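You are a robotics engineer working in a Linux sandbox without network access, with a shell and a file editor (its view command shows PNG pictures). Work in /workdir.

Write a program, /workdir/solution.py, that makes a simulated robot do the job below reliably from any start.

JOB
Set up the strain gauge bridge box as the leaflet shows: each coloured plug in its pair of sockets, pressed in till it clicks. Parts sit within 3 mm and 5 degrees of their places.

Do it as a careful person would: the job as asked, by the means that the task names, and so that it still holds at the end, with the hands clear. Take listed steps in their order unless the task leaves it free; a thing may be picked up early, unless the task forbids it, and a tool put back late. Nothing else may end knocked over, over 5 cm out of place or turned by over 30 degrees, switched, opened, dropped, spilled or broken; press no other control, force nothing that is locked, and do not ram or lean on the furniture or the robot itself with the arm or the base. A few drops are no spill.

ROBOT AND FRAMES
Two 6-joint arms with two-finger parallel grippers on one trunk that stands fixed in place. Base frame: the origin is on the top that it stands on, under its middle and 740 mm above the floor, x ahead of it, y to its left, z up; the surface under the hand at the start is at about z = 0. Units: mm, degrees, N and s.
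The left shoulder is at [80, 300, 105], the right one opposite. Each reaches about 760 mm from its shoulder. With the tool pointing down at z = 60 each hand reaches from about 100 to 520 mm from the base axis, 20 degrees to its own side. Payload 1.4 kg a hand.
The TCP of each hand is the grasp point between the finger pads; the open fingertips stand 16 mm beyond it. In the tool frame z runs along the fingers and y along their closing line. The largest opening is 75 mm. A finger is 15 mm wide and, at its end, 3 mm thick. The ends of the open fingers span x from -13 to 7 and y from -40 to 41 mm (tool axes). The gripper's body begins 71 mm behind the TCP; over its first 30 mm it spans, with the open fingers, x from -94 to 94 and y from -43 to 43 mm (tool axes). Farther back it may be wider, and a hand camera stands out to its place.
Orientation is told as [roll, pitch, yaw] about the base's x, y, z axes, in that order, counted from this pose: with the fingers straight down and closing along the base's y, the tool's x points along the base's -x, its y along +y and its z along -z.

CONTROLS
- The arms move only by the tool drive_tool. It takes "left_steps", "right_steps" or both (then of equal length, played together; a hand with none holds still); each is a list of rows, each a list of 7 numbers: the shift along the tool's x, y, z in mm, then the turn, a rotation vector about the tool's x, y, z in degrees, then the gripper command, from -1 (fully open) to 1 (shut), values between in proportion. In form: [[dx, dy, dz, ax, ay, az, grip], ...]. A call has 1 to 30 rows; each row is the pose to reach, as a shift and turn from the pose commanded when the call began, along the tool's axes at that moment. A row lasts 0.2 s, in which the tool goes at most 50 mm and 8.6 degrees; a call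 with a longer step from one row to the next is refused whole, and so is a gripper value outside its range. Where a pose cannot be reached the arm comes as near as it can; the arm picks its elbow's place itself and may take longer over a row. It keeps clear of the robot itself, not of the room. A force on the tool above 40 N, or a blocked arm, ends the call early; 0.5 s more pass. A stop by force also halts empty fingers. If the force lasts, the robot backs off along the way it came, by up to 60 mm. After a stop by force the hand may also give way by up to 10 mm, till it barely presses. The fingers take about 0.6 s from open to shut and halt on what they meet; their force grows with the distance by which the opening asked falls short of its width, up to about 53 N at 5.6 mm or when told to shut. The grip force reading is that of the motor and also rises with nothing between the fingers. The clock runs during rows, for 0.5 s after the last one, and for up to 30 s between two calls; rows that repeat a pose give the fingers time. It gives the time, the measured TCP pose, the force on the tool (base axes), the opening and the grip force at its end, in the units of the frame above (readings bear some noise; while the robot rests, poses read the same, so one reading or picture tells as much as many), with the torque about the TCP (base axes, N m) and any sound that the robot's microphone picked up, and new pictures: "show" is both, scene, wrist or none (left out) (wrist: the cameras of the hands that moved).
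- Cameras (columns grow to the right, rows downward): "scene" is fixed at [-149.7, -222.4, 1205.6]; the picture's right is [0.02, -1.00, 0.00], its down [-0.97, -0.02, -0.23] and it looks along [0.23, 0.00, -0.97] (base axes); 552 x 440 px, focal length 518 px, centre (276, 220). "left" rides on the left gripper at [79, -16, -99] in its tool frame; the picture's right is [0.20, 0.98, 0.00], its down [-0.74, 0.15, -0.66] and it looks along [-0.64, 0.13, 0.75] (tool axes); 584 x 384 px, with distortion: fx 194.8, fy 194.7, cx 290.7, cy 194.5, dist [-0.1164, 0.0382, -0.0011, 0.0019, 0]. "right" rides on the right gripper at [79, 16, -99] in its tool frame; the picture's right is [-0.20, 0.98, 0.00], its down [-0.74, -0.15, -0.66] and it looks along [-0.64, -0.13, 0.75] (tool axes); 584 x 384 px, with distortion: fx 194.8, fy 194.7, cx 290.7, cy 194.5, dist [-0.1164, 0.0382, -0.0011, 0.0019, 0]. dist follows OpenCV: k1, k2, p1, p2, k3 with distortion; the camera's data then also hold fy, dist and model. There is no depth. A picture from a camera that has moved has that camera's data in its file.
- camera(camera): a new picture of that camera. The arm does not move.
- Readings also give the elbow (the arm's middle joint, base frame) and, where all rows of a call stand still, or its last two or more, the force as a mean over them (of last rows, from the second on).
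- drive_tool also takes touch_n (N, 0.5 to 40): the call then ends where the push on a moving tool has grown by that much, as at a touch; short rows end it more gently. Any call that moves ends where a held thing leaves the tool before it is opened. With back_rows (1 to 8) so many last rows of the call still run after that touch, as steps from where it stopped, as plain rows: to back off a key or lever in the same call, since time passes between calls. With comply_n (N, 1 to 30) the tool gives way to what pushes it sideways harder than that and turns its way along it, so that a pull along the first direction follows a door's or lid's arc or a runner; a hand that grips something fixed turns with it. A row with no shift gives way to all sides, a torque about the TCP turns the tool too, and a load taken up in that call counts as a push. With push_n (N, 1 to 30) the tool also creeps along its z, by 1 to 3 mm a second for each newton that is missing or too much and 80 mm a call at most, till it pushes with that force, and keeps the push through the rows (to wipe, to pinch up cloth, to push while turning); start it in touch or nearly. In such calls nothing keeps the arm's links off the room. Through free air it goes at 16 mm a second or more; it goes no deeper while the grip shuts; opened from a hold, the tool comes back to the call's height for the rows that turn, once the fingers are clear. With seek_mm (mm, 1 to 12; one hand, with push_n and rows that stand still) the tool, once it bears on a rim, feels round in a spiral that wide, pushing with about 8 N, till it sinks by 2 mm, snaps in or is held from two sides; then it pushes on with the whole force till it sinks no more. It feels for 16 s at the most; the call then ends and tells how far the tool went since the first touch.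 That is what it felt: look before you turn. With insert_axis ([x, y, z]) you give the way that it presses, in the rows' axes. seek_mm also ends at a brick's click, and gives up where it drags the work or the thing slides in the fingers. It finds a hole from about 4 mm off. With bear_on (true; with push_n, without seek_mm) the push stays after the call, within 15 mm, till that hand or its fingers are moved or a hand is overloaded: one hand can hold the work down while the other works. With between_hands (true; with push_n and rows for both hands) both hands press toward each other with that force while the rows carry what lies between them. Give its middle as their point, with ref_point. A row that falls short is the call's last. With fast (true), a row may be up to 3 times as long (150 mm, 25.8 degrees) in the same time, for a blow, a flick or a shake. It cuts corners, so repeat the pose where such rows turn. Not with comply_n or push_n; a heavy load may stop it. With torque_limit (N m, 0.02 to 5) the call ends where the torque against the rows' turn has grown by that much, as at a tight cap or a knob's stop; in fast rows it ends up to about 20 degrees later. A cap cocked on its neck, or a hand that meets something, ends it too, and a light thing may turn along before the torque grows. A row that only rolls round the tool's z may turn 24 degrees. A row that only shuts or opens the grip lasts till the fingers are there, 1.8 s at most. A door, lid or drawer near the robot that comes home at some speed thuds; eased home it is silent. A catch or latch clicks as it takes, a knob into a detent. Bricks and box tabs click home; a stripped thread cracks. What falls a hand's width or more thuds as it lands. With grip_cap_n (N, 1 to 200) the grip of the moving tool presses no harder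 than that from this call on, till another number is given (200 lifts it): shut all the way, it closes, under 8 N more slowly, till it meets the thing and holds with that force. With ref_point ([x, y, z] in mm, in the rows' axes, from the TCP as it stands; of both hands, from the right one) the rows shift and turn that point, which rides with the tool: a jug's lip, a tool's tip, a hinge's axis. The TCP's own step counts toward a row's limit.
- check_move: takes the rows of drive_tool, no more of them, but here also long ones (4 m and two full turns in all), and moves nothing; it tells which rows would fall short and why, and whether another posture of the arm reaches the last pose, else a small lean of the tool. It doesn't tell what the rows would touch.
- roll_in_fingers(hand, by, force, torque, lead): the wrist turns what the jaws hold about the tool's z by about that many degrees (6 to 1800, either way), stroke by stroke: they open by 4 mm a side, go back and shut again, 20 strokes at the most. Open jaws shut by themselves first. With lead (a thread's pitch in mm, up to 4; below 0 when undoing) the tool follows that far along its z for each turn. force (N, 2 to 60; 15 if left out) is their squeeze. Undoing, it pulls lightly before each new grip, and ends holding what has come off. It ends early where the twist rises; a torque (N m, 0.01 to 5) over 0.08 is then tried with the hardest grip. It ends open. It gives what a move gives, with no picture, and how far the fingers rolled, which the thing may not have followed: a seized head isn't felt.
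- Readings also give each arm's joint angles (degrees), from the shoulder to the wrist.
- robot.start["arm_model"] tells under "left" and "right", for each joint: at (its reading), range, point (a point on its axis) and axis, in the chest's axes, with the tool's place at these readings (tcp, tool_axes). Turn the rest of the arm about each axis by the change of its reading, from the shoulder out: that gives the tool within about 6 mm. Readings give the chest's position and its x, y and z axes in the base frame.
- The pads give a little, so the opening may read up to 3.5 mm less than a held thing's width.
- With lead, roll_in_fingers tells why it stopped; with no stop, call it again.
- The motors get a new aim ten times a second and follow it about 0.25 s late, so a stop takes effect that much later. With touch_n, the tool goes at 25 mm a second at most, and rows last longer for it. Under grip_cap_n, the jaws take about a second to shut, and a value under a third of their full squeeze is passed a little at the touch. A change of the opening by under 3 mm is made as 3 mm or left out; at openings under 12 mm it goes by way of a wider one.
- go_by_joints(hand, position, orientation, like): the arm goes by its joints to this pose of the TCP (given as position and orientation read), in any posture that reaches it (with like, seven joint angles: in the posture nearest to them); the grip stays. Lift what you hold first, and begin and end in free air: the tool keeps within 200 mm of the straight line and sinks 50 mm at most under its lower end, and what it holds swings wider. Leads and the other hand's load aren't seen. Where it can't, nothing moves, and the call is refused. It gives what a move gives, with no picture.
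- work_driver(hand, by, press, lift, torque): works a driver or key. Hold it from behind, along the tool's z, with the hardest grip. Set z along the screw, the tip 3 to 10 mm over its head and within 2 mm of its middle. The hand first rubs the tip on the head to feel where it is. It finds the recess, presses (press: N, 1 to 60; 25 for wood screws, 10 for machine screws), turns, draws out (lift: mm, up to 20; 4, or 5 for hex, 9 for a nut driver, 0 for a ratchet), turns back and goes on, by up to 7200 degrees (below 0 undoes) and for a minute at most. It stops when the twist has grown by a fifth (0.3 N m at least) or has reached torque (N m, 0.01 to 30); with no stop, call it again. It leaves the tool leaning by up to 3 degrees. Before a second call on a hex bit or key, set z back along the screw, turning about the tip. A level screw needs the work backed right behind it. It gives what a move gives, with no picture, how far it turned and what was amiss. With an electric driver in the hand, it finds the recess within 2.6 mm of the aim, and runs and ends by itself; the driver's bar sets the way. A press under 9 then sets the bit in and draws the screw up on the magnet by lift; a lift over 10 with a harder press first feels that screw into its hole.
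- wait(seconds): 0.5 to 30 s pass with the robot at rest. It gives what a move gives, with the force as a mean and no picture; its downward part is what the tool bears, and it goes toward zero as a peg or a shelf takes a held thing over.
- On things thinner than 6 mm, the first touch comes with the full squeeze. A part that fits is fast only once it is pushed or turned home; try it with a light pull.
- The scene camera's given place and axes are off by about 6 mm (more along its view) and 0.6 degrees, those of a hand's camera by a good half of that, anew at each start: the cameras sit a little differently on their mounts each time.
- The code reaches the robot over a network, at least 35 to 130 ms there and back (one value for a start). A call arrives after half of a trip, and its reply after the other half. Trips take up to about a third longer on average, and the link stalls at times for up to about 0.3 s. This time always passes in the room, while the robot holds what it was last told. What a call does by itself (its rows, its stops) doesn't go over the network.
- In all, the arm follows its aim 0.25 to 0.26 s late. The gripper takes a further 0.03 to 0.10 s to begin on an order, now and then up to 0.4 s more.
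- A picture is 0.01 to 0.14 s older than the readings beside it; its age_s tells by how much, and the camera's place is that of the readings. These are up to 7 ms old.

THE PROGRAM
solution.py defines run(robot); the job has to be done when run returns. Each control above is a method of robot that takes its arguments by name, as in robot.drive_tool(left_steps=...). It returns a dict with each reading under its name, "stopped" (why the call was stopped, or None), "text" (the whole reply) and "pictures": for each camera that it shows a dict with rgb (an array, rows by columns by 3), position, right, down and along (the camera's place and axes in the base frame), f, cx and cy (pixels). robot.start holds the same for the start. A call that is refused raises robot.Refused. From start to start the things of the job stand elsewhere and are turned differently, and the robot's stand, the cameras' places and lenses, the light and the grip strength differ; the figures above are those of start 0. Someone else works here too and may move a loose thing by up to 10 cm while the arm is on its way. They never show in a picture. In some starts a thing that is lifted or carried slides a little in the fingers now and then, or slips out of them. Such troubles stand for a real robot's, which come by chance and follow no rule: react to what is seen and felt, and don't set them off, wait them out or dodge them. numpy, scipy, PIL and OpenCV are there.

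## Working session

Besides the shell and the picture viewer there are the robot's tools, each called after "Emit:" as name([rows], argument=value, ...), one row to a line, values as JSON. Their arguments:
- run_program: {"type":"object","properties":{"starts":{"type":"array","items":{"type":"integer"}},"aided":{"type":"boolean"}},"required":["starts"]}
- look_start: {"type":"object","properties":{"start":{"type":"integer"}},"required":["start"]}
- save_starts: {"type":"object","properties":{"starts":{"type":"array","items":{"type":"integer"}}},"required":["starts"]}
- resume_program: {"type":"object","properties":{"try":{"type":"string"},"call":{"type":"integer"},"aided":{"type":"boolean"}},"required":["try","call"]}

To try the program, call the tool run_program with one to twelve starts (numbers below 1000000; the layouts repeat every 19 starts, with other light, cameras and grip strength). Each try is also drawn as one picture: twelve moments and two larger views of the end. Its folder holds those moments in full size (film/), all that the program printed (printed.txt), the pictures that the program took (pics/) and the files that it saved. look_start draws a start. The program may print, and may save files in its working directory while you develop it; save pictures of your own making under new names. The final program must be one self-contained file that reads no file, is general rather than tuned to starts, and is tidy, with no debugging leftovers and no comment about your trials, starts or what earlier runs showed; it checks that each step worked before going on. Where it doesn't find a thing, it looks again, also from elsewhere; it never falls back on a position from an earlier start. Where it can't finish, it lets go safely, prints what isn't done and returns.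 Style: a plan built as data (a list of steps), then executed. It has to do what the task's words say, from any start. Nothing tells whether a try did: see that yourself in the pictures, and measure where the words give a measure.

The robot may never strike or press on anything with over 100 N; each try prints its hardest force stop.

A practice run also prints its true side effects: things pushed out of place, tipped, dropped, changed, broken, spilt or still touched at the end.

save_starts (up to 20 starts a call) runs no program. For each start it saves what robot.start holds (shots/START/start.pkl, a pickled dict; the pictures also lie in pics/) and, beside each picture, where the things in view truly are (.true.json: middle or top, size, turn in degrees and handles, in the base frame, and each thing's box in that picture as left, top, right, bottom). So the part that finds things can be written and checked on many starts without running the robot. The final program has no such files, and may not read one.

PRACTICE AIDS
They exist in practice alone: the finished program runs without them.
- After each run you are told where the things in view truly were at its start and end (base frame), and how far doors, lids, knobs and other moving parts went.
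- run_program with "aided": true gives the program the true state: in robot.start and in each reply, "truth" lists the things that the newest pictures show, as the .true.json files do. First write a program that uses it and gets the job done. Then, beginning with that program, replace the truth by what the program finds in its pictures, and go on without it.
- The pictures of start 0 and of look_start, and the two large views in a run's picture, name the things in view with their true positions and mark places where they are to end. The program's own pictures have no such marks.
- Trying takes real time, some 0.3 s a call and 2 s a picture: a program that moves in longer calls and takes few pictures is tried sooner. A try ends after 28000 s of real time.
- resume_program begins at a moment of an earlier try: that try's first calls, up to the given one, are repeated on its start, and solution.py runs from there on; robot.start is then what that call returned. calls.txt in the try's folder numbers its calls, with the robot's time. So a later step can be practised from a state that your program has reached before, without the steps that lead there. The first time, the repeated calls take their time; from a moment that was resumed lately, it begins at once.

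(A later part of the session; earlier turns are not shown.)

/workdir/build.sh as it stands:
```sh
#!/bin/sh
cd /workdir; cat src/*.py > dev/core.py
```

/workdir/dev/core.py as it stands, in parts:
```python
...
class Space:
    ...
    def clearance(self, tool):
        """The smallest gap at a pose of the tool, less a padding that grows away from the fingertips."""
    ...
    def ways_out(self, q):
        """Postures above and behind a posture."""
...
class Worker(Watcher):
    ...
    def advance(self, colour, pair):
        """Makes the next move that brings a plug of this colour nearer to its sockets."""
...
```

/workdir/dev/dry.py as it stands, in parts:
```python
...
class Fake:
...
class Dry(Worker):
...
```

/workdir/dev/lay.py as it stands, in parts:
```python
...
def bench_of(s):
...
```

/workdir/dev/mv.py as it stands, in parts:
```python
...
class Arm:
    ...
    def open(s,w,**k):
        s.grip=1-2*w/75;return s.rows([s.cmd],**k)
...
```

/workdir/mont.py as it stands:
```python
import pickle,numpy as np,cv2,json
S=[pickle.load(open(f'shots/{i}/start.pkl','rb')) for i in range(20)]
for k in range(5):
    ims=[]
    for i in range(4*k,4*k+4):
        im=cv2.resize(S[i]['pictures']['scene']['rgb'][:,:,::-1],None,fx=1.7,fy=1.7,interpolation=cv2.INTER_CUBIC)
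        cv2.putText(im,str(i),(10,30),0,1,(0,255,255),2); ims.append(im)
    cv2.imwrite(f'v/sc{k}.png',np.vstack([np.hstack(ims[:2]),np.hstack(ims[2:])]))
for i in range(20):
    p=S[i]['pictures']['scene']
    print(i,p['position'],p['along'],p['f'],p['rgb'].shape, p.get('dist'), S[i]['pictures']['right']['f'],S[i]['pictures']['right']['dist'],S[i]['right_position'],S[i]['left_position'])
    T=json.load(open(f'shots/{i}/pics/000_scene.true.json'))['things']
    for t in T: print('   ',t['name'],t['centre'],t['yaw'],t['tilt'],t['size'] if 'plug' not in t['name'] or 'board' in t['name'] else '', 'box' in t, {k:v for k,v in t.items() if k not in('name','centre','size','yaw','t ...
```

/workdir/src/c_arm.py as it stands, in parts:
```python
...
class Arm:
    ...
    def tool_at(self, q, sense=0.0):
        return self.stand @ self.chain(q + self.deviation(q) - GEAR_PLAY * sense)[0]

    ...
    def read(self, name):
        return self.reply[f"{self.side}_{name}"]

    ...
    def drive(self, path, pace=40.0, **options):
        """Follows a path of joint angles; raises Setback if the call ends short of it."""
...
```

```bash
cd /workdir && cat src/k_worker.py dev/aid.py dev/log.py dev/lay.py dev/dry.py dev/cal1.py dev/mont.py
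```

```text
# ---------------------------------------------------------------- handling plugs

LAYING_DOWN_COST = 7.0
# Berth from other things, how much wider than the plug the fingers open, and what that costs.
PICK_MARGINS = [(6, 16, 0), (3, 12, 2), (1.5, 9, 5), (0, 7, 9)]
SEARCH_OFFSETS = [(0, 0), (2.5, 0), (-2.5, 0), (0, 2.2), (0, -2.2)]


@dataclass
class Pick:
    arm: Arm
    plug: Plug
    grasp: Grasp
    opening: float
    lift: np.ndarray


def stands(pose):
    return pose[2, 2] > 0.9


class Worker(Watcher):
    """Takes plugs up, passes them from hand to hand and plugs them in."""

    def __init__(self, robot):
        super().__init__(robot)
        self.top_grasps, self.side_grasps = top_grasps(), side_grasps()
        self.meeting_poses = frame(Rotation.random(50000, 0).as_matrix(),
                                   self.rng.uniform((140, -80, 120), (340, 160, 250), (50000, 3)))

    # Choosing

    def plan_seating(self, arm, grasp, pair):
        """The pose in which an arm can offer a plug in this grasp to its sockets, or None."""
        space = self.space(arm, grasp.width + 6, but=pair)
        tips = shift(0, 0, -PLUG_HALF[2] - PIN_LENGTH)
        for cant, turn in itertools.product((0, 4, -4, 8, -8), (0, 180)):
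            offer = tips @ frame(rx(cant) @ rz(turn)) @ inv(tips)
            tool = shift(0, 0, 5) @ self.bench.seat(pair) @ offer @ grasp.tool
            if arm.leeway(tool) > 7 and space.clear_line(tool, shift(0, 0, 47) @ tool, 1):
                return offer
        return None

    def plan_pick(self, plugs, pair):
        """The best way to take up one of these plugs for a pair of sockets."""
        @functools.cache
        def seats(arm, grasp):
            return self.plan_seating(arm, grasp, pair) is not None

        @functools.cache
        def leads_on(arm, grasp):
            if grasp.width == FACES_APART:
                return seats(arm, grasp)
            taker = self.other(arm)
            taken = next((top for top in self.top_grasps if seats(taker, top)), None)
            return taken is not None and gap_between_hands(arm, grasp, taker, taken) > 4

        options = []
        for plug, arm in itertools.product(plugs, self.arms):
            grasps = self.top_grasps if stands(plug.pose) else self.side_grasps
            tools = plug.pose @ np.array([grasp.tool for grasp in grasps])
            leeways = arm.leeway(tools)
            for berth, extra, cost in PICK_MARGINS:
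                spaces = {width: self.space(arm, width + extra, berth=berth, but=plug)
                          for width in (FACES_APART, SIDES_APART, ENDS_APART)}
                options += [(cost + detour + grasps[i].cost + 25 / leeways[i], detour, plug, grasps[i], spaces)
                            for i in np.flatnonzero((leeways > 5) & (tools[:, 2, 2] < -0.55))
                            for detour in (0, LAYING_DOWN_COST * (1 + 2 * stands(plug.pose)))]
        for _, detour, plug, grasp, spaces in sorted(options, key=lambda option: option[0]):
            space, tool = spaces[grasp.width], plug.pose @ grasp.tool
            if space.clearance(tool) > 1.5 and (detour or leads_on(space.arm, grasp)):
                for lift in [UP] if stands(plug.pose) else [UP, -tool[:3, 2]]:
                    if space.clear_line(tool, shift(*50 * lift) @ tool, 1.5):
                        return Pick(space.arm, plug, grasp, space.opening, lift)
        raise Setback(f"no hand can get at a {plugs[0].colour} plug")

    def plan_meeting(self, giver, grasps):
        """One of these grasps for the other hand, and a pose of the plug where it can take it."""
        taker, given = self.other(giver), giver.grasp

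        def comfort(arm, tools):
            return np.minimum(arm.leeway(tools), 42 - abs(arm.inverse(tools)[:, 2] - 90))

        poses = self.meeting_poses[comfort(giver, self.meeting_poses @ given.tool) > 8]
        options = []
        for taken in itertools.islice((g for g in grasps if gap_between_hands(giver, given, taker, g) > 2), 2):
            ease = np.minimum(comfort(giver, poses @ given.tool), comfort(taker, poses @ taken.tool))
            options += [(poses[i, 2, 3] / 12 - min(ease[i], 20), taken, poses[i]) for i in np.flatnonzero(ease > 8)]
        for _, taken, pose in sorted(options, key=lambda option: option[0])[:200]:
            hands = [(giver, given, pose @ given.tool), (taker, taken, pose @ taken.tool)]
            if all(Space(arm, self.bench.solids(), 50).clearance(tool) > 25
                   and self.space(arm, grasp.width, other_tool=other_tool).clear_line(
                       tool @ shift(0, 0, -20), tool @ shift(0, 0, -60), 5)
                   for (arm, grasp, tool), (_, _, other_tool) in zip(hands, hands[::-1])):
                return taken, pose
        return None

    def plan_laying_down(self, arm, picker):
        """A pose flat on the table, clear of everything, where the picker can take the plug up well."""
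        bench, count = self.bench, 6000
        poses = frame(rz(self.rng.uniform(0, 360, count)) @ rx(90),
                      self.rng.uniform((40, -250, PLUG_HALF[1]), (450, 250, PLUG_HALF[1]), (count, 3)))
        regrasp = poses @ frame(rx(-100) @ TOOL_DOWN @ rz(-90), (0, 0, -7)) @ PAD @ shift(0, 0, -2)
        if arm.grasp.tool[1, 2] > 0:
            poses = poses @ HALF_TURN
        lowest = apply(poses[0] @ arm.grasp.tool, hand_skin(round(arm.grasp.width), arm.sign))[:, 2].min()
        poses = shift(0, 0, max(1.0, 2.5 - lowest)) @ poses
        known = np.vstack([*STAND, apply(bench.box, BOX), *(apply(board, BOARD) for board in bench.boards)])
        sides = ConvexHull(known[:, :2]).equations
        on_table = (poses[:, :2, 3] @ sides[:, :2].T + sides[:, 2]).max(1) < -15
        room = Obstacles(bench.solids()[1:]).distance(poses[:, :3, 3] * [1, 1, 0] + 3 * UP)
        ease = np.minimum(arm.leeway(poses @ arm.grasp.tool), picker.leeway(regrasp))
        merit = np.where(on_table & (room > 32) & (ease > 6), np.minimum(ease, 20) + np.minimum(room, 65) / 2, 0)
        spaces = self.space(arm, arm.grasp.width + 14, berth=5), self.space(picker, SIDES_APART + 16, berth=6)
        for i in np.argsort(-merit)[:min(300, np.count_nonzero(merit))]:
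            if all(space.clear_line(tool, shift(0, 0, 50) @ tool, 0.5)
                   for space, tool in zip(spaces, (poses[i] @ arm.grasp.tool, regrasp[i]))):
                return poses[i]
        return None

    # Doing

    def shut_on(self, arm, grasp):
        """Shuts the fingers and checks that they hold a plug."""
        wide = arm.opening
        arm.grip(0)
        if not -4 < arm.read("opening") - grasp.width < 4:
            arm.grip(wide)
            raise Setback(f"the {arm.side} hand missed the plug")

    def take_up(self, pick):
        arm, plug = pick.arm, pick.plug

        def above(height):
            return shift(*height * pick.lift) @ plug.pose @ pick.grasp.tool

        self.park(self.other(arm))
        arm.opening = pick.opening
        self.go(arm, arm.solve(above(50), 0))
        views = [self.look(arm)]
        self.locate_resting(plug, views)
        arm.straight(above(24))
        trim = arm.settle(above(24), 1.2, tries=2)
        self.locate_resting(plug, views + [self.look(arm)])
        self.close_in(arm, above(0), trim)
        self.shut_on(arm, pick.grasp)
        self.bench.loose.remove(plug)
        arm.plug, arm.grasp = plug, pick.grasp
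        arm.straight(above(50))
        self.locate_held(arm)

    def hand_over(self, giver, taken, pose):
        taker, plug = self.other(giver), giver.plug
        self.go(giver, giver.solve(pose @ giver.grasp.tool))
        plug.pose = giver.tool @ inv(giver.grasp.tool)
        taker.opening = taken.width + 16
        self.go(taker, taker.solve(pose @ taken.tool @ shift(0, 0, -60), 0))
        trim = 0.0
        for distance in (32, 24):
            taker.straight(plug.pose @ taken.tool @ shift(0, 0, -distance), trim=trim)
            trim = taker.settle(plug.pose @ taken.tool @ shift(0, 0, -distance), 1.5, tries=1)
            giver.take_reply(taker.reply)
            self.locate_offered(giver, taker)
        if gap_between_hands(giver, giver.grasp, taker, taken) < 1:
            raise Setback("the plug has slid in the fingers")
        self.close_in(taker, plug.pose @ taken.tool, trim)
        self.shut_on(taker, taken)
        taker.plug, taker.grasp = plug, taken
        self.let_go(giver, 12, -50 * giver.tool[:3, 2])
        self.park(giver)
        self.locate_held(taker)

    def let_go(self, arm, extra, retreat):
        arm.plug = arm.grasp = None
        arm.grip(arm.read("opening") + extra)
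        arm.straight(shift(*retreat) @ arm.tool)

    def lay_down(self, arm, pose):
        plug, tool = arm.plug, pose @ arm.grasp.tool
        self.go(arm, arm.solve(shift(0, 0, 50) @ tool, 0))
        arm.straight(tool, pace=10)
        arm.settle(tool, 2.0, tries=1)
        plug.pose = frame(pose[:3, :3], [*(arm.tool @ inv(arm.grasp.tool))[:2, 3], PLUG_HALF[1]])
        self.bench.loose.append(plug)
        self.let_go(arm, 14, 45 * UP)
        self.locate_resting(plug, [self.look(arm)])

    def press(self, arm, seated, point, forces, ceiling):
        """Bears down toward a pose of the tool, harder and harder; gives whether it clicked."""
        arm.sounds.clear()
        for force in forces:
            height = arm.tool[2, 3] - seated[2, 3]
            aim = arm.solve(shift(0, 0, min(height, ceiling)) @ seated, 0)
            if height < -2 or aim is None:
                break
            arm.drive([aim + arm.strain(-force * UP, point)], pace=6)
            if any("snap" in sound or "click" in sound for sound in arm.sounds):
                return True
        return False

    def plug_in(self, arm, offer, pair):
        bench, plug = self.bench, arm.plug

        def seated(x=0.0, y=0.0):
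            return bench.seat(pair) @ shift(x, y, 0) @ offer @ arm.grasp.tool

        self.go(arm, arm.solve(shift(0, 0, 52) @ seated(), 0))
        self.track_box(self.look(arm))
        self.locate_held(arm)
        arm.straight(shift(0, 0, 24) @ seated())
        self.track_box(self.look(arm))
        self.locate_held(arm)
        for offset in SEARCH_OFFSETS:
            arm.straight(shift(0, 0, 19) @ seated(*offset), pace=6)
            trim = arm.settle(shift(0, 0, 18) @ seated(*offset), 0.7)
            arm.straight(shift(0, 0, 10) @ seated(*offset), pace=3, trim=trim)
            clicked = self.press(arm, seated(*offset), bench.seat(pair)[:3, 3], [5], 10)
            if arm.tool[2, 3] - seated()[2, 3] < 11.5:
                break
            arm.drive([arm.solve(shift(0, 0, 24) @ seated(), 0)], pace=8)
        else:
            raise Setback("the pins did not find their sockets")
        clicked = clicked or self.press(arm, seated(*offset), bench.seat(pair)[:3, 3], [10, 15, 19, 23], 10)
        bench.plugged[pair] = plug
        plug.clicked = clicked
        arm.drive([arm.joints], pace=10)
        self.let_go(arm, 7, 45 * UP)

    def advance(self, colour, pair):
        """Makes the next move that brings a plug of this colour nearer to its sockets."""
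        arm = next((arm for arm in self.arms if arm.plug), None)
        if arm is None:
            return self.take_up(self.plan_pick(self.plugs_of(colour), pair))
        taker = self.other(arm)
        if arm.grasp.width == FACES_APART:
            offer = self.plan_seating(arm, arm.grasp, pair)
            if offer is not None:
                return self.plug_in(arm, offer, pair)
            meeting = self.plan_meeting(arm, sorted(self.side_grasps, key=lambda grasp: grasp.cost)[:100])
        else:
            meeting = self.plan_meeting(arm, (top for top in self.top_grasps
                                              if self.plan_seating(taker, top, pair) is not None))
        if meeting is not None:
            return self.hand_over(arm, *meeting)
        picker = max(self.arms, key=lambda arm: norm(arm.foot - self.bench.seat(pair)[:3, 3]))
        pose = self.plan_laying_down(arm, picker)
        if pose is None:
            raise Setback("there is no room to lay the plug down")
        return self.lay_down(arm, pose)


from core import *
import core,pickle
from log import Log
np.set_printoptions(precision=2,suppress=True,linewidth=200)
def tpose(t):
    R=rz(t['yaw'])@rx(t['tilt'])
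    if t['name'].endswith('plug'): return frame(R,np.array(t['centre'])+7*R[:,2])
    return frame(rz(t['yaw']),[*t['centre'][:2],0])
def tbox(truth): return tpose([t for t in truth if t['name']=='bridge box'][0])
_look=Arm.look
def look(self):
    v=_look(self)
    if hasattr(self.robot,'L'): self.robot.L[-1][2]['view']=dict(side=self.side,pose=v.pose,tool=self.tool,opening=self.read('opening'),joints=self.joints,errors=self.errors.copy())
    return v
Arm.look=look
def load(run):
    L=pickle.load(open(f'/workdir/runs/{run}/log.pkl','rb'))
    for x in L:
        for p in x[2].get('pictures',{}).values():
            if isinstance(p['rgb'],str):p['rgb']=f'/workdir/runs/{run}/'+p['rgb']
    return L
def pic(p): return dict(p,rgb=cv2.imdecode(np.fromfile(p['rgb'],np.uint8),1)) if isinstance(p['rgb'],str) else p
def mkview(r):
    d=r['view'];return View(pic(r['pictures'][d['side']]),d['pose'],d['tool'],d['opening'])
HOME=np.array([-20,-10,90,75,90,0.])
def calib(r,arm,box,other=None):
    S=[];az=heading(box[:3,3]-arm.foot)
    for roll,lean,dist,tilt in ((0,0,260,15),(-50,-20,220,10),(-105,-25,230,10),(-95,0,190,30),(-20,20,190,25),(20,-20,200,0),(60,0,180,35),(105,25,230,10),(50,25,260,20)):
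        for t in range(tilt,70,5):
            R=rz(az)@ry(-t)@rx(lean)@TOOL_DOWN@rz(roll);d=R@[-.3,.1*arm.sign,.95]
            M=frame(R,box[:3,3]+48*UP-d*dist-R@arm.mount[:3,3]);M[2,3]=max(M[2,3],120);q=arm.solve(M)
            if q is not None and (other is None or Obstacles(other.solids()).distance(np.vstack([apply(p,k) for p,k in zip(arm.links(q),LINK_SKINS+[hand_skin(75)])])).min()>40):break
        else: continue
        arm.drive([q,q]);v=arm.look();x=sight_box(v,box,(190,140))
        if x: S.append(Sighting(arm.joints,arm.travel_sense,*x))
    b,m=fit_arm_errors(arm,S,box,True);r.say('cal',arm.side,len(S),m,arm.errors)
BB={'N':TOOL_DOWN@rz(90),'W':TOOL_DOWN,'L':rx(90)@TOOL_DOWN};WD={'N':34,'W':16,'L':46}
def GG(k,ang,flip,p): return frame(BB[k]@ry(ang)@rz(180*flip),p)@shift(0,0,-11)
def wire(im,v,solid,col,sc,org=(0,0)):
    px,_=v.project(solid);px=(px+.5-org)*sc
    for f in FACES: cv2.polylines(im,[(px[f]*16).astype(np.int32)],True,col,1,cv2.LINE_AA,4)
def crop(v,p,half=(70,50),sc=4):
    c=v.project(p)[0].round().astype(int);o=c-half
    im=cv2.warpAffine(v.rgb[...,::-1].clip(0,255).astype(np.uint8),np.float32([[sc,0,(-o[0]+.5)*sc-.5],[0,sc,(-o[1]+.5)*sc-.5]]),(half[0]*2*sc,half[1]*2*sc),flags=cv2.INTER_CUBIC);return im,o
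BODY_=block((-17,17),(-8,8),(-16,16))
PLAN_=[(c,(r,k)) for r,cs in((1,'black blue yellow white'),(2,'black green red orange'),(3,'black - red white')) for c,k in zip(cs.split(),COLUMNS) if c!='-']
import pickle,time,cv2,numpy as np
class Log:
    """Wraps the robot and keeps every call and reply."""
    def __init__(s,robot): s.r=robot;s.start=robot.start;s.Refused=robot.Refused;s.L=[('start',{},robot.start)];s.tag='';s.f=open('trace.txt','w');s.time=0;s.truth=robot.start.get('truth');s.t0=time.time()
    def __getattr__(s,n):
        f=getattr(s.r,n)
        def g(**k):
            t=time.time();r=f(**k);r2=dict(r);r2['real']=time.time()-t;r2['tag']=s.tag
            r2['pictures']={c:dict(p,rgb=cv2.imencode('.png',np.asarray(p['rgb'],np.uint8))[1]) for c,p in r.get('pictures',{}).items()}
            for c,p in r2['pictures'].items(): p['rgb'].tofile(f'im{len(s.L)}{c}.bin');p['rgb']=f'im{len(s.L)}{c}.bin'
            s.L.append((n,k,r2));s.time=r.get('time',s.time);s.truth=r.get('truth',s.truth)
            if r.get('heard'): s.say('heard',r['heard'])
            return r
        return g
    def say(s,*a): print(f'[{len(s.L)-1} {s.time:.0f}s]',*a,file=s.f,flush=True)
    def save(s): s.say('real',round(time.time()-s.t0),'cpu',round(time.process_time()));pickle.dump(s.L,open('log.pkl','wb'))
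import sys;sys.path.insert(0,'/workdir/dev')
from aid import *
import json,glob,time
class R: pass
def bench_of(s):
    T={}
    for f in glob.glob(f'/workdir/shots/{s}/pics/*.true.json'):
        d=json.load(open(f))
        for t in (d if isinstance(d,list) else d['things']): T[(t['name'],tuple(t['centre']))]=t
    b=Bench()
    for t in T.values():
        n=t['name']
        if n=='bridge box':b.box=tpose(t)
        elif n=='leaflet':b.leaflet=frame(rz(t['yaw']),[*t['centre'][:2],0])
        elif n.endswith('board'):b.boards.append(tpose(t))
        else:b.loose.append(Plug(n.split()[0],tpose(t)))
    return b
if __name__=='__main__':
  for s in range(19):
    r=R();r.start=pickle.load(open(f'shots/{s}/start.pkl','rb'));A=[Arm(r,'right'),Arm(r,'left')];b=bench_of(s);b.loose=[];o=[]
    for a in A:a.joints=PARKED[a.side]
    for row in ROWS:
        for c in COLUMNS:
            if (row,c)==(3,'dummy'):continue
            best='--'
            for a,x in((A[0],A[1]),(A[1],A[0])):
                sp=Space(a,b.solids()+x.solids(),26)
                g=next((g for g in top_grasps() if a.leeway(b.seat((row,c))@g.tool)>8 and sp.clear_line(b.seat((row,c))@g.tool,shift(0,0,52)@b.seat((row,c))@g.tool,2)),None)
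                if g: best=f'{a.side[0]}{g.cost:.0f}:{sp.clearance(b.seat((row,c))@g.tool):.0f}';break
            o.append(best);b.plugged[row,c]=1
    print(s,len(b.boards),b.leaflet is not None,*o)
"""Kinematic dry run of the planner on the 19 layouts."""
import sys;sys.path.insert(0,'/workdir/dev')
from lay import *
class Fake:
    class Refused(Exception):pass
    def __init__(s,n): s.start=pickle.load(open(f'/workdir/shots/{n}/start.pkl','rb'));s.st={k:v for k,v in s.start.items()};s.st['stopped']=None;s.time=0;s.T={}
    def pose(s,h):
        if h not in s.T: r,p,y=s.st[h+'_orientation'];s.T[h]=frame(rz(y)@ry(p)@rx(r)@TOOL_DOWN,s.st[h+'_position'])
        return s.T[h]
    def drive_tool(s,**k):
        for h in('left','right'):
            if h+'_steps' in k:
                row=k[h+'_steps'][-1];T=s.T[h]=s.pose(h)@twist(np.array(row[:6]));s.time+=.6+.2*len(k[h+'_steps'])
                s.st[h+'_position']=T[:3,3];s.st[h+'_orientation']=Rotation.from_matrix(T[:3,:3]@TOOL_DOWN).as_euler('xyz',degrees=True)
                if row[6]<1:s.st[h+'_opening']=(1-row[6])*37.5
        return dict(s.st)
    def check_move(s,**k): return dict(text='')
class Dry(Worker):
    def look(s,a):pass
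    def locate_resting(s,*a):pass
    def locate_held(s,*a):pass
    def locate_offered(s,*a):pass
    def track_box(s,*a):pass
    def plugs_of(s,c): return [p for p in s.bench.loose if p.colour==c]
    def shut_on(s,a,g): a.robot.st[a.side+'_opening']=g.width;a.grip(0)
    def press(s,*a): return True
    def take_up(s,p): s.o+=f'{p.arm.side[0]}{ {16:"W",34:"N",46:"L"}[p.grasp.width]}{p.grasp.cost:.0f}/{p.opening-p.grasp.width:.0f}';super().take_up(p)
    def hand_over(s,g,t,p): s.o+=f'H{p[2,3]:.0f}';super().hand_over(g,t,p)
    def lay_down(s,*a): s.o+='_';super().lay_down(*a)
for n in map(int,sys.argv[1:]):
    r=Fake(n);w=Dry(r);w.bench=bench_of(n);w.o='';t=time.time()
    for a in w.arms:a.drive([PARKED[a.side]])
    for c,pair in PLAN_:
        w.o+=' '+c[:3]+':'
        try:
            for k in range(8):
                if pair in w.bench.plugged:break
                w.advance(c,pair)
        except Setback as e:
            w.o+=f'!!{e}!!'
            for a in w.arms:a.plug=a.grasp=None;a.drive([PARKED[a.side]])
    print(n,f'{r.time:.0f}s cpu{time.time()-t:.0f}',w.o,flush=True)
import sys;sys.path.insert(0,'/workdir/dev')
from aid import *
class R: pass
def sightings(run,side,upto=999):
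    L=load(run);r=R();r.start=L[0][2];l=Arm(r,side);S=[];T=r.start['truth'];B=tbox(T)
    for i,(n,k,x) in enumerate(L[:upto]):
        if n not in('camera','check_move'): l.take_reply(x)
        if i and side in x.get('pictures',{}):
            v=View(x['pictures'][side],l.tool@l.mount,l.tool,l.read('opening'));s=sight_box(v,B,(190,140))
            if s: S.append(Sighting(l.joints,l.travel_sense,*s))
    return l,S,B
import sys,cv2,numpy as np
def mont(ims,out,cols=3,sc=1.0,labels=None):
    o=[]
    for i,im in enumerate(ims):
        im=cv2.resize(im,None,fx=sc,fy=sc,interpolation=cv2.INTER_CUBIC if sc>=1 else cv2.INTER_AREA).copy()
        cv2.putText(im,str(labels[i] if labels else i),(4,14),0,.45,(0,255,255),1);o.append(im)
    h=max(i.shape[0] for i in o);w=max(i.shape[1] for i in o)
    o=[cv2.copyMakeBorder(i,0,h-i.shape[0],0,w-i.shape[1],0) for i in o]
    cols=min(cols,len(o))
    while len(o)%cols:o.append(o[0]*0)
    cv2.imwrite(out,np.vstack([np.hstack(o[i:i+cols]) for i in range(0,len(o),cols)]))
if __name__=='__main__':
    f=sys.argv[3:];mont([cv2.imread(x) for x in f],'/workdir/v/m.png',int(sys.argv[1]),float(sys.argv[2]),[x.split('/')[-1] for x in f])
```

```bash
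cd /workdir && nproc && free -g && ls runs && ls shots | tr '\n' ' ' && rm -f v/m.png && python3 dev/mont.py 4 0.9 $(for s in 0 1 2 9 10 11 16 17; do ls shots/$s/pics/*scene.png; done)
```

```text
2
               total        used        free      shared  buff/cache   available
Mem:               3           0           3           0           0           3
Swap:              0           0           0
002_start1
003_start9
004_start15
004_start4
004_start9
005_start13
005_start16
005_start6
006_start9
007_start14
008_start14
009_start14
010_start14
011_start14
012_start14
013_start14
014_start14
015_start16
015_start7
0 1 10 11 12 13 14 15 16 17 18 19 2 3 4 5 6 7 8 9 
```

View /workdir/v/m.png

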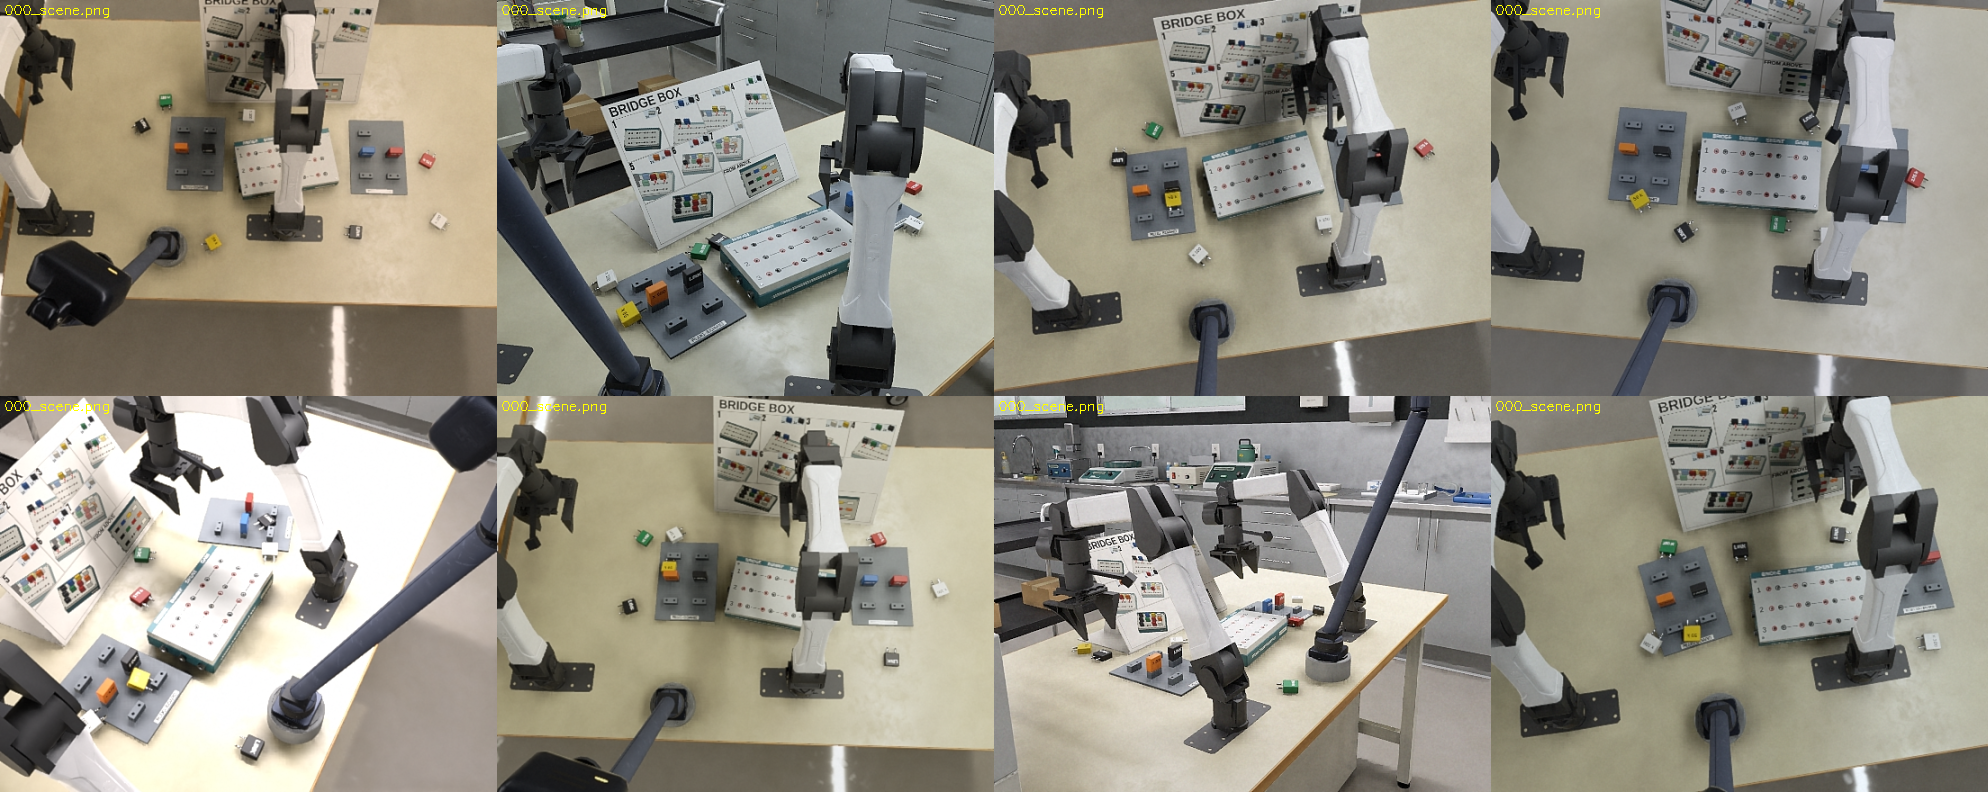

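```bash
cd /workdir && ./build.sh && (python3 dev/dry.py 0 1 2 3 4 5 6 7 8 9 > /tmp/d1.txt 2>&1 & python3 dev/dry.py 10 11 12 13 14 15 16 17 18 > /tmp/d2.txt 2>&1; wait; cat /tmp/d1.txt /tmp/d2.txt)
```

```text
0 470s cpu11  bla:rW0/16 blu:rW0/16 yel:rL9/16_lN0/16H154 whi:lN3/12H162 bla:lN1/16H128 gre:lN1/16H128 red:rW0/16 ora:rW0/16 bla:rN2/16H125 red:rN0/16_lN0/16H154 whi:rN0/16_lN0/16H154
1 438s cpu6  bla:rW0/16 blu:rW2/16 yel:lN0/16H205 whi:lN1/16H171 bla:rN3/16H228 gre:rN4/9H161 red:rW4/16 ora:rW0/16 bla:rN1/16H137 red:rL9/16_lN1/16H204 whi:rN2/16_lN0/16H205
2 395s cpu10  bla:lN0/16H154 blu:rW0/16 yel:lN2/16_lN0/16H154 whi:lN1/16H126!!the right arm has no free way!! bla:lW1/16 gre:lN0/16H154 red:rW0/16 ora:rW2/16 bla:rN3/9H162 red:rN0/16H180 whi:rL9/16_lN0/16H154
3 429s cpu11  bla:rN0/16H159 blu:rW0/16 yel:lN1/16H148 whi:lN0/16H154 bla:rW0/16 gre:rN1/16H137 red:rW0/16 ora:rW1/16 bla:rN2/16H126 red:rN7/9_lN0/16H154 whi:rL9/16_lN0/16H154
4 404s cpu7  bla:lW1/16 blu:rW0/16 yel:rN2/16H125 whi:lN1/12H126 bla:lN1/16H154 gre:lN0/16H154 red:rW0/16 ora:rW2/16 bla:rN3/16H129 red:rN2/16_rN1/16H137 whi:rN2/16H125
5 444s cpu10  bla:rW0/16 blu:rW0/16 yel:lN1/16H148 whi:lN2/16H132 bla:rN1/16H120 gre:rN6/16_lN0/16H154 red:rW0/16 ora:rW1/16 bla:lN1/16H154 red:rL9/16_lN0/16H154 whi:rN1/16_lN0/16H154
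6 411s cpu8  bla:rN1/16H121 blu:rW0/16 yel:lN1/16H140 whi:rN0/16H159 bla:lW1/16 gre:rN0/12H120 red:rN0/16H159 ora:rW2/16 bla:lN1/16_lN1/16H154 red:rW0/16 whi:rN5/9H201
7 460s cpu13  bla:rW0/16 blu:rW0/16 yel:lN0/16H154 whi:rN1/16_lN1/16H154 bla:rN1/16H127 gre:lN6/16_lN0/16H154 red:rW0/16 ora:rW1/16 bla:rN0/12H120 red:rN0/16_lN0/16H154 whi:lN3/12_lN0/16H154
8 472s cpu12  bla:rN1/16_lN0/16H154 blu:rW0/16 yel:lN1/16H154 whi:rN1/16_lN0/16H154 bla:lW1/16 gre:rN0/16H120 red:rW0/16 ora:rW2/16 bla:rN6/12H120 red:rN4/12H184 whi:rN2/16_lN0/16H154
9 440s cpu12  bla:lN0/16H154 blu:rW0/16 yel:lN0/16H154 whi:rN1/16_lN0/16H154 bla:lW1/16 gre:rN10/9H121 red:rW0/16 ora:rW2/16 bla:rN1/9H121 red:rN0/16H184 whi:lN10/16_lN0/16H154
10 384s cpu10  bla:lN1/16H218 blu:rW0/16 yel:lN2/16!!there is no room to lay the plug down!! whi:lN2/16H126 bla:lW0/16 gre:rN6/16H129 red:rW0/16 ora:rW2/16 bla:rN1/9_lN0/16H154 red:rN0/16H120 whi:rN3/12H170
11 427s cpu9  bla:rN0/16H159 blu:rW0/16 yel:lN1/16_lN0/16H154 whi:lN2/16H126!!the right arm has no free way!! bla:rW0/16 gre:lN0/16H154 red:rW0/16 ora:rW1/16 bla:lN1/16H128 red:rN1/16_lN0/16H154 whi:rN0/16_lN0/16H154
12 423s cpu8  bla:rW0/16 blu:rW2/16 yel:lN0/16H213 whi:lN3/16H136 bla:rN0/16H180 gre:lN0/16H213 red:rW4/16 ora:rW0/16 bla:rN3/9_lN0/16H213 red:rN1/16_lN1/16H204 whi:rN1/16_lN0/16H213
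13 372s cpu4  bla:lW0/16 blu:rW0/16 yel:rN2/16H159 whi:rN0/16H183 bla:rN1/16H128 gre:lN2/16H154 red:rW0/16 ora:lW2/16 bla:rN2/16H128 red:rN2/16H197 whi:lN3/16H125
14 428s cpu6  bla:rW0/16 blu:rW0/16 yel:lN1/16H128 whi:rN0/16_lN0/16H154 bla:lN1/16H128 gre:rN0/16H178 red:rW0/16 ora:rW2/16 bla:rN1/9H121 red:rN1/16H128 whi:rN2/16_lN0/16H154
15 449s cpu8  bla:rN0/16_rN0/16H159 blu:rW0/16 yel:lN0/16H154 whi:rN0/16_lN0/16H154 bla:lN1/16H148 gre:rN0/16H178 red:rW0/16 ora:rW2/16 bla:lW1/16 red:rN0/16H135 whi:lN1/12_lN0/16H154
16 376s cpu6  bla:lW0/16 blu:rW0/16 yel:lL13/7H166 whi:rN0/16H178 bla:rN0/16H178 gre:lN1/16H154 red:rN0/16H178 ora:lW2/16 bla:lN2/16H235 red:rW0/16 whi:lN1/16H154
17 516s cpu12  bla:rN0/16_lN0/16H154 blu:rW0/16 yel:rN1/16_lN0/16H154 whi:lN0/16H154 bla:rW0/16 gre:lN2/16H132 red:rW0/16 ora:rW1/16 bla:rN1/16H121 red:rN1/16_lN1/16H154 whi:rN0/16_lN0/16_lN0/16_lN0/16_
18 457s cpu12  bla:lN0/16H154 blu:rW0/16 yel:lN2/12_lN0/16H154 whi:lN1/16H148 bla:rW0/16 gre:lN3/12_lN0/16H154 red:rW0/16 ora:rW1/16 bla:rN1/16H143 red:rN7/16_lN0/16H154 whi:rN2/16_lN0/16H154
```

```bash
cd /workdir && cat > /tmp/t.py <<'E'
import sys;sys.argv=sys.argv[:1]
exec(open('/workdir/dev/dry.py').read())
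import traceback
for n,upto in((2,3),(10,2)):
    r=Fake(n);w=Dry(r);w.bench=bench_of(n);w.o=''
    for a in w.arms:a.drive([PARKED[a.side]])
    try:
        for c,pair in PLAN_[:upto+1]:
            while pair not in w.bench.plugged: w.advance(c,pair)
    except Setback as e:
        tb=sys.exc_info()[2];print([f.name+':'+str(f.lineno) for f in traceback.extract_tb(tb)],w.o)
        while tb.tb_next: tb=tb.tb_next
        L=tb.tb_frame.f_locals
        if 'space' in L:
            a=L['arm'];sp=L['space'];print(a.command,L['posture'],sp.clearance(a.tool),sp.clearance(a.tool_at(L['posture'])),a.tool_at(L['posture']))
            for q in sp.ways_out(L['posture']):print(q,sp.clearance(a.tool_at(q)))
        else:
            a=L['arm'];print(a.side,a.grasp.tool,L['picker'].side,w.bench.box[:3,3],[b[:3,3] for b in w.bench.boards])
E
python3 /tmp/t.py
```

```text
['<module>:9', 'advance:1028', 'hand_over:28', 'hand_over:941', 'go:764'] lN0/16H154rW0/16lN2/16_lN0/16H154lN1/16H126
[-25. -35. 105.  75.  90.   0.] [ 86.04  24.01 104.51  24.97 161.44 -60.27] 79.312706 9.224472 [[  0.22  -0.2    0.95 257.07]
 [ -0.82  -0.57   0.07  63.43]
 [  0.53  -0.8   -0.29 148.44]
 [  0.     0.     0.     1.  ]]
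[ 86.04  20.25  97.74  35.49 161.44 -60.27] 6.024694710291694
[ 86.04  18.28  86.58  48.6  161.44 -60.27] -0.49998967761701474
[ 94.54  27.79  92.82  59.11 163.36 -32.9 ] -24.146845
[ 86.04  10.01 104.51  24.97 161.44 -60.27] 6.185578771785343
[ 86.04 -20.   105.    65.   161.44 -60.27] 13.9722595
[ 86.04 -20.   105.    65.    90.     0.  ] 6.719623565673828
['<module>:9', 'advance:1032'] lN1/16H218rW0/16lN2/16
left [[ 0.   -1.    0.   -0.  ]
 [-0.77 -0.   -0.64  7.07]
 [ 0.64  0.   -0.77  5.43]
 [ 0.    0.    0.    1.  ]] left [ 246. -136.    0.] [array([ 303., -396.,    0.]), array([310.,  90.,   0.])]
```

```bash
cd /workdir && rm -f v/m.png && python3 dev/mont.py 4 0.8 $(for s in 0 1 2 3 4 5 6 7 8 9 10 11 12 13 16 17; do ls shots/$s/pics/*right.png; done)
```

```text
(no output)
```

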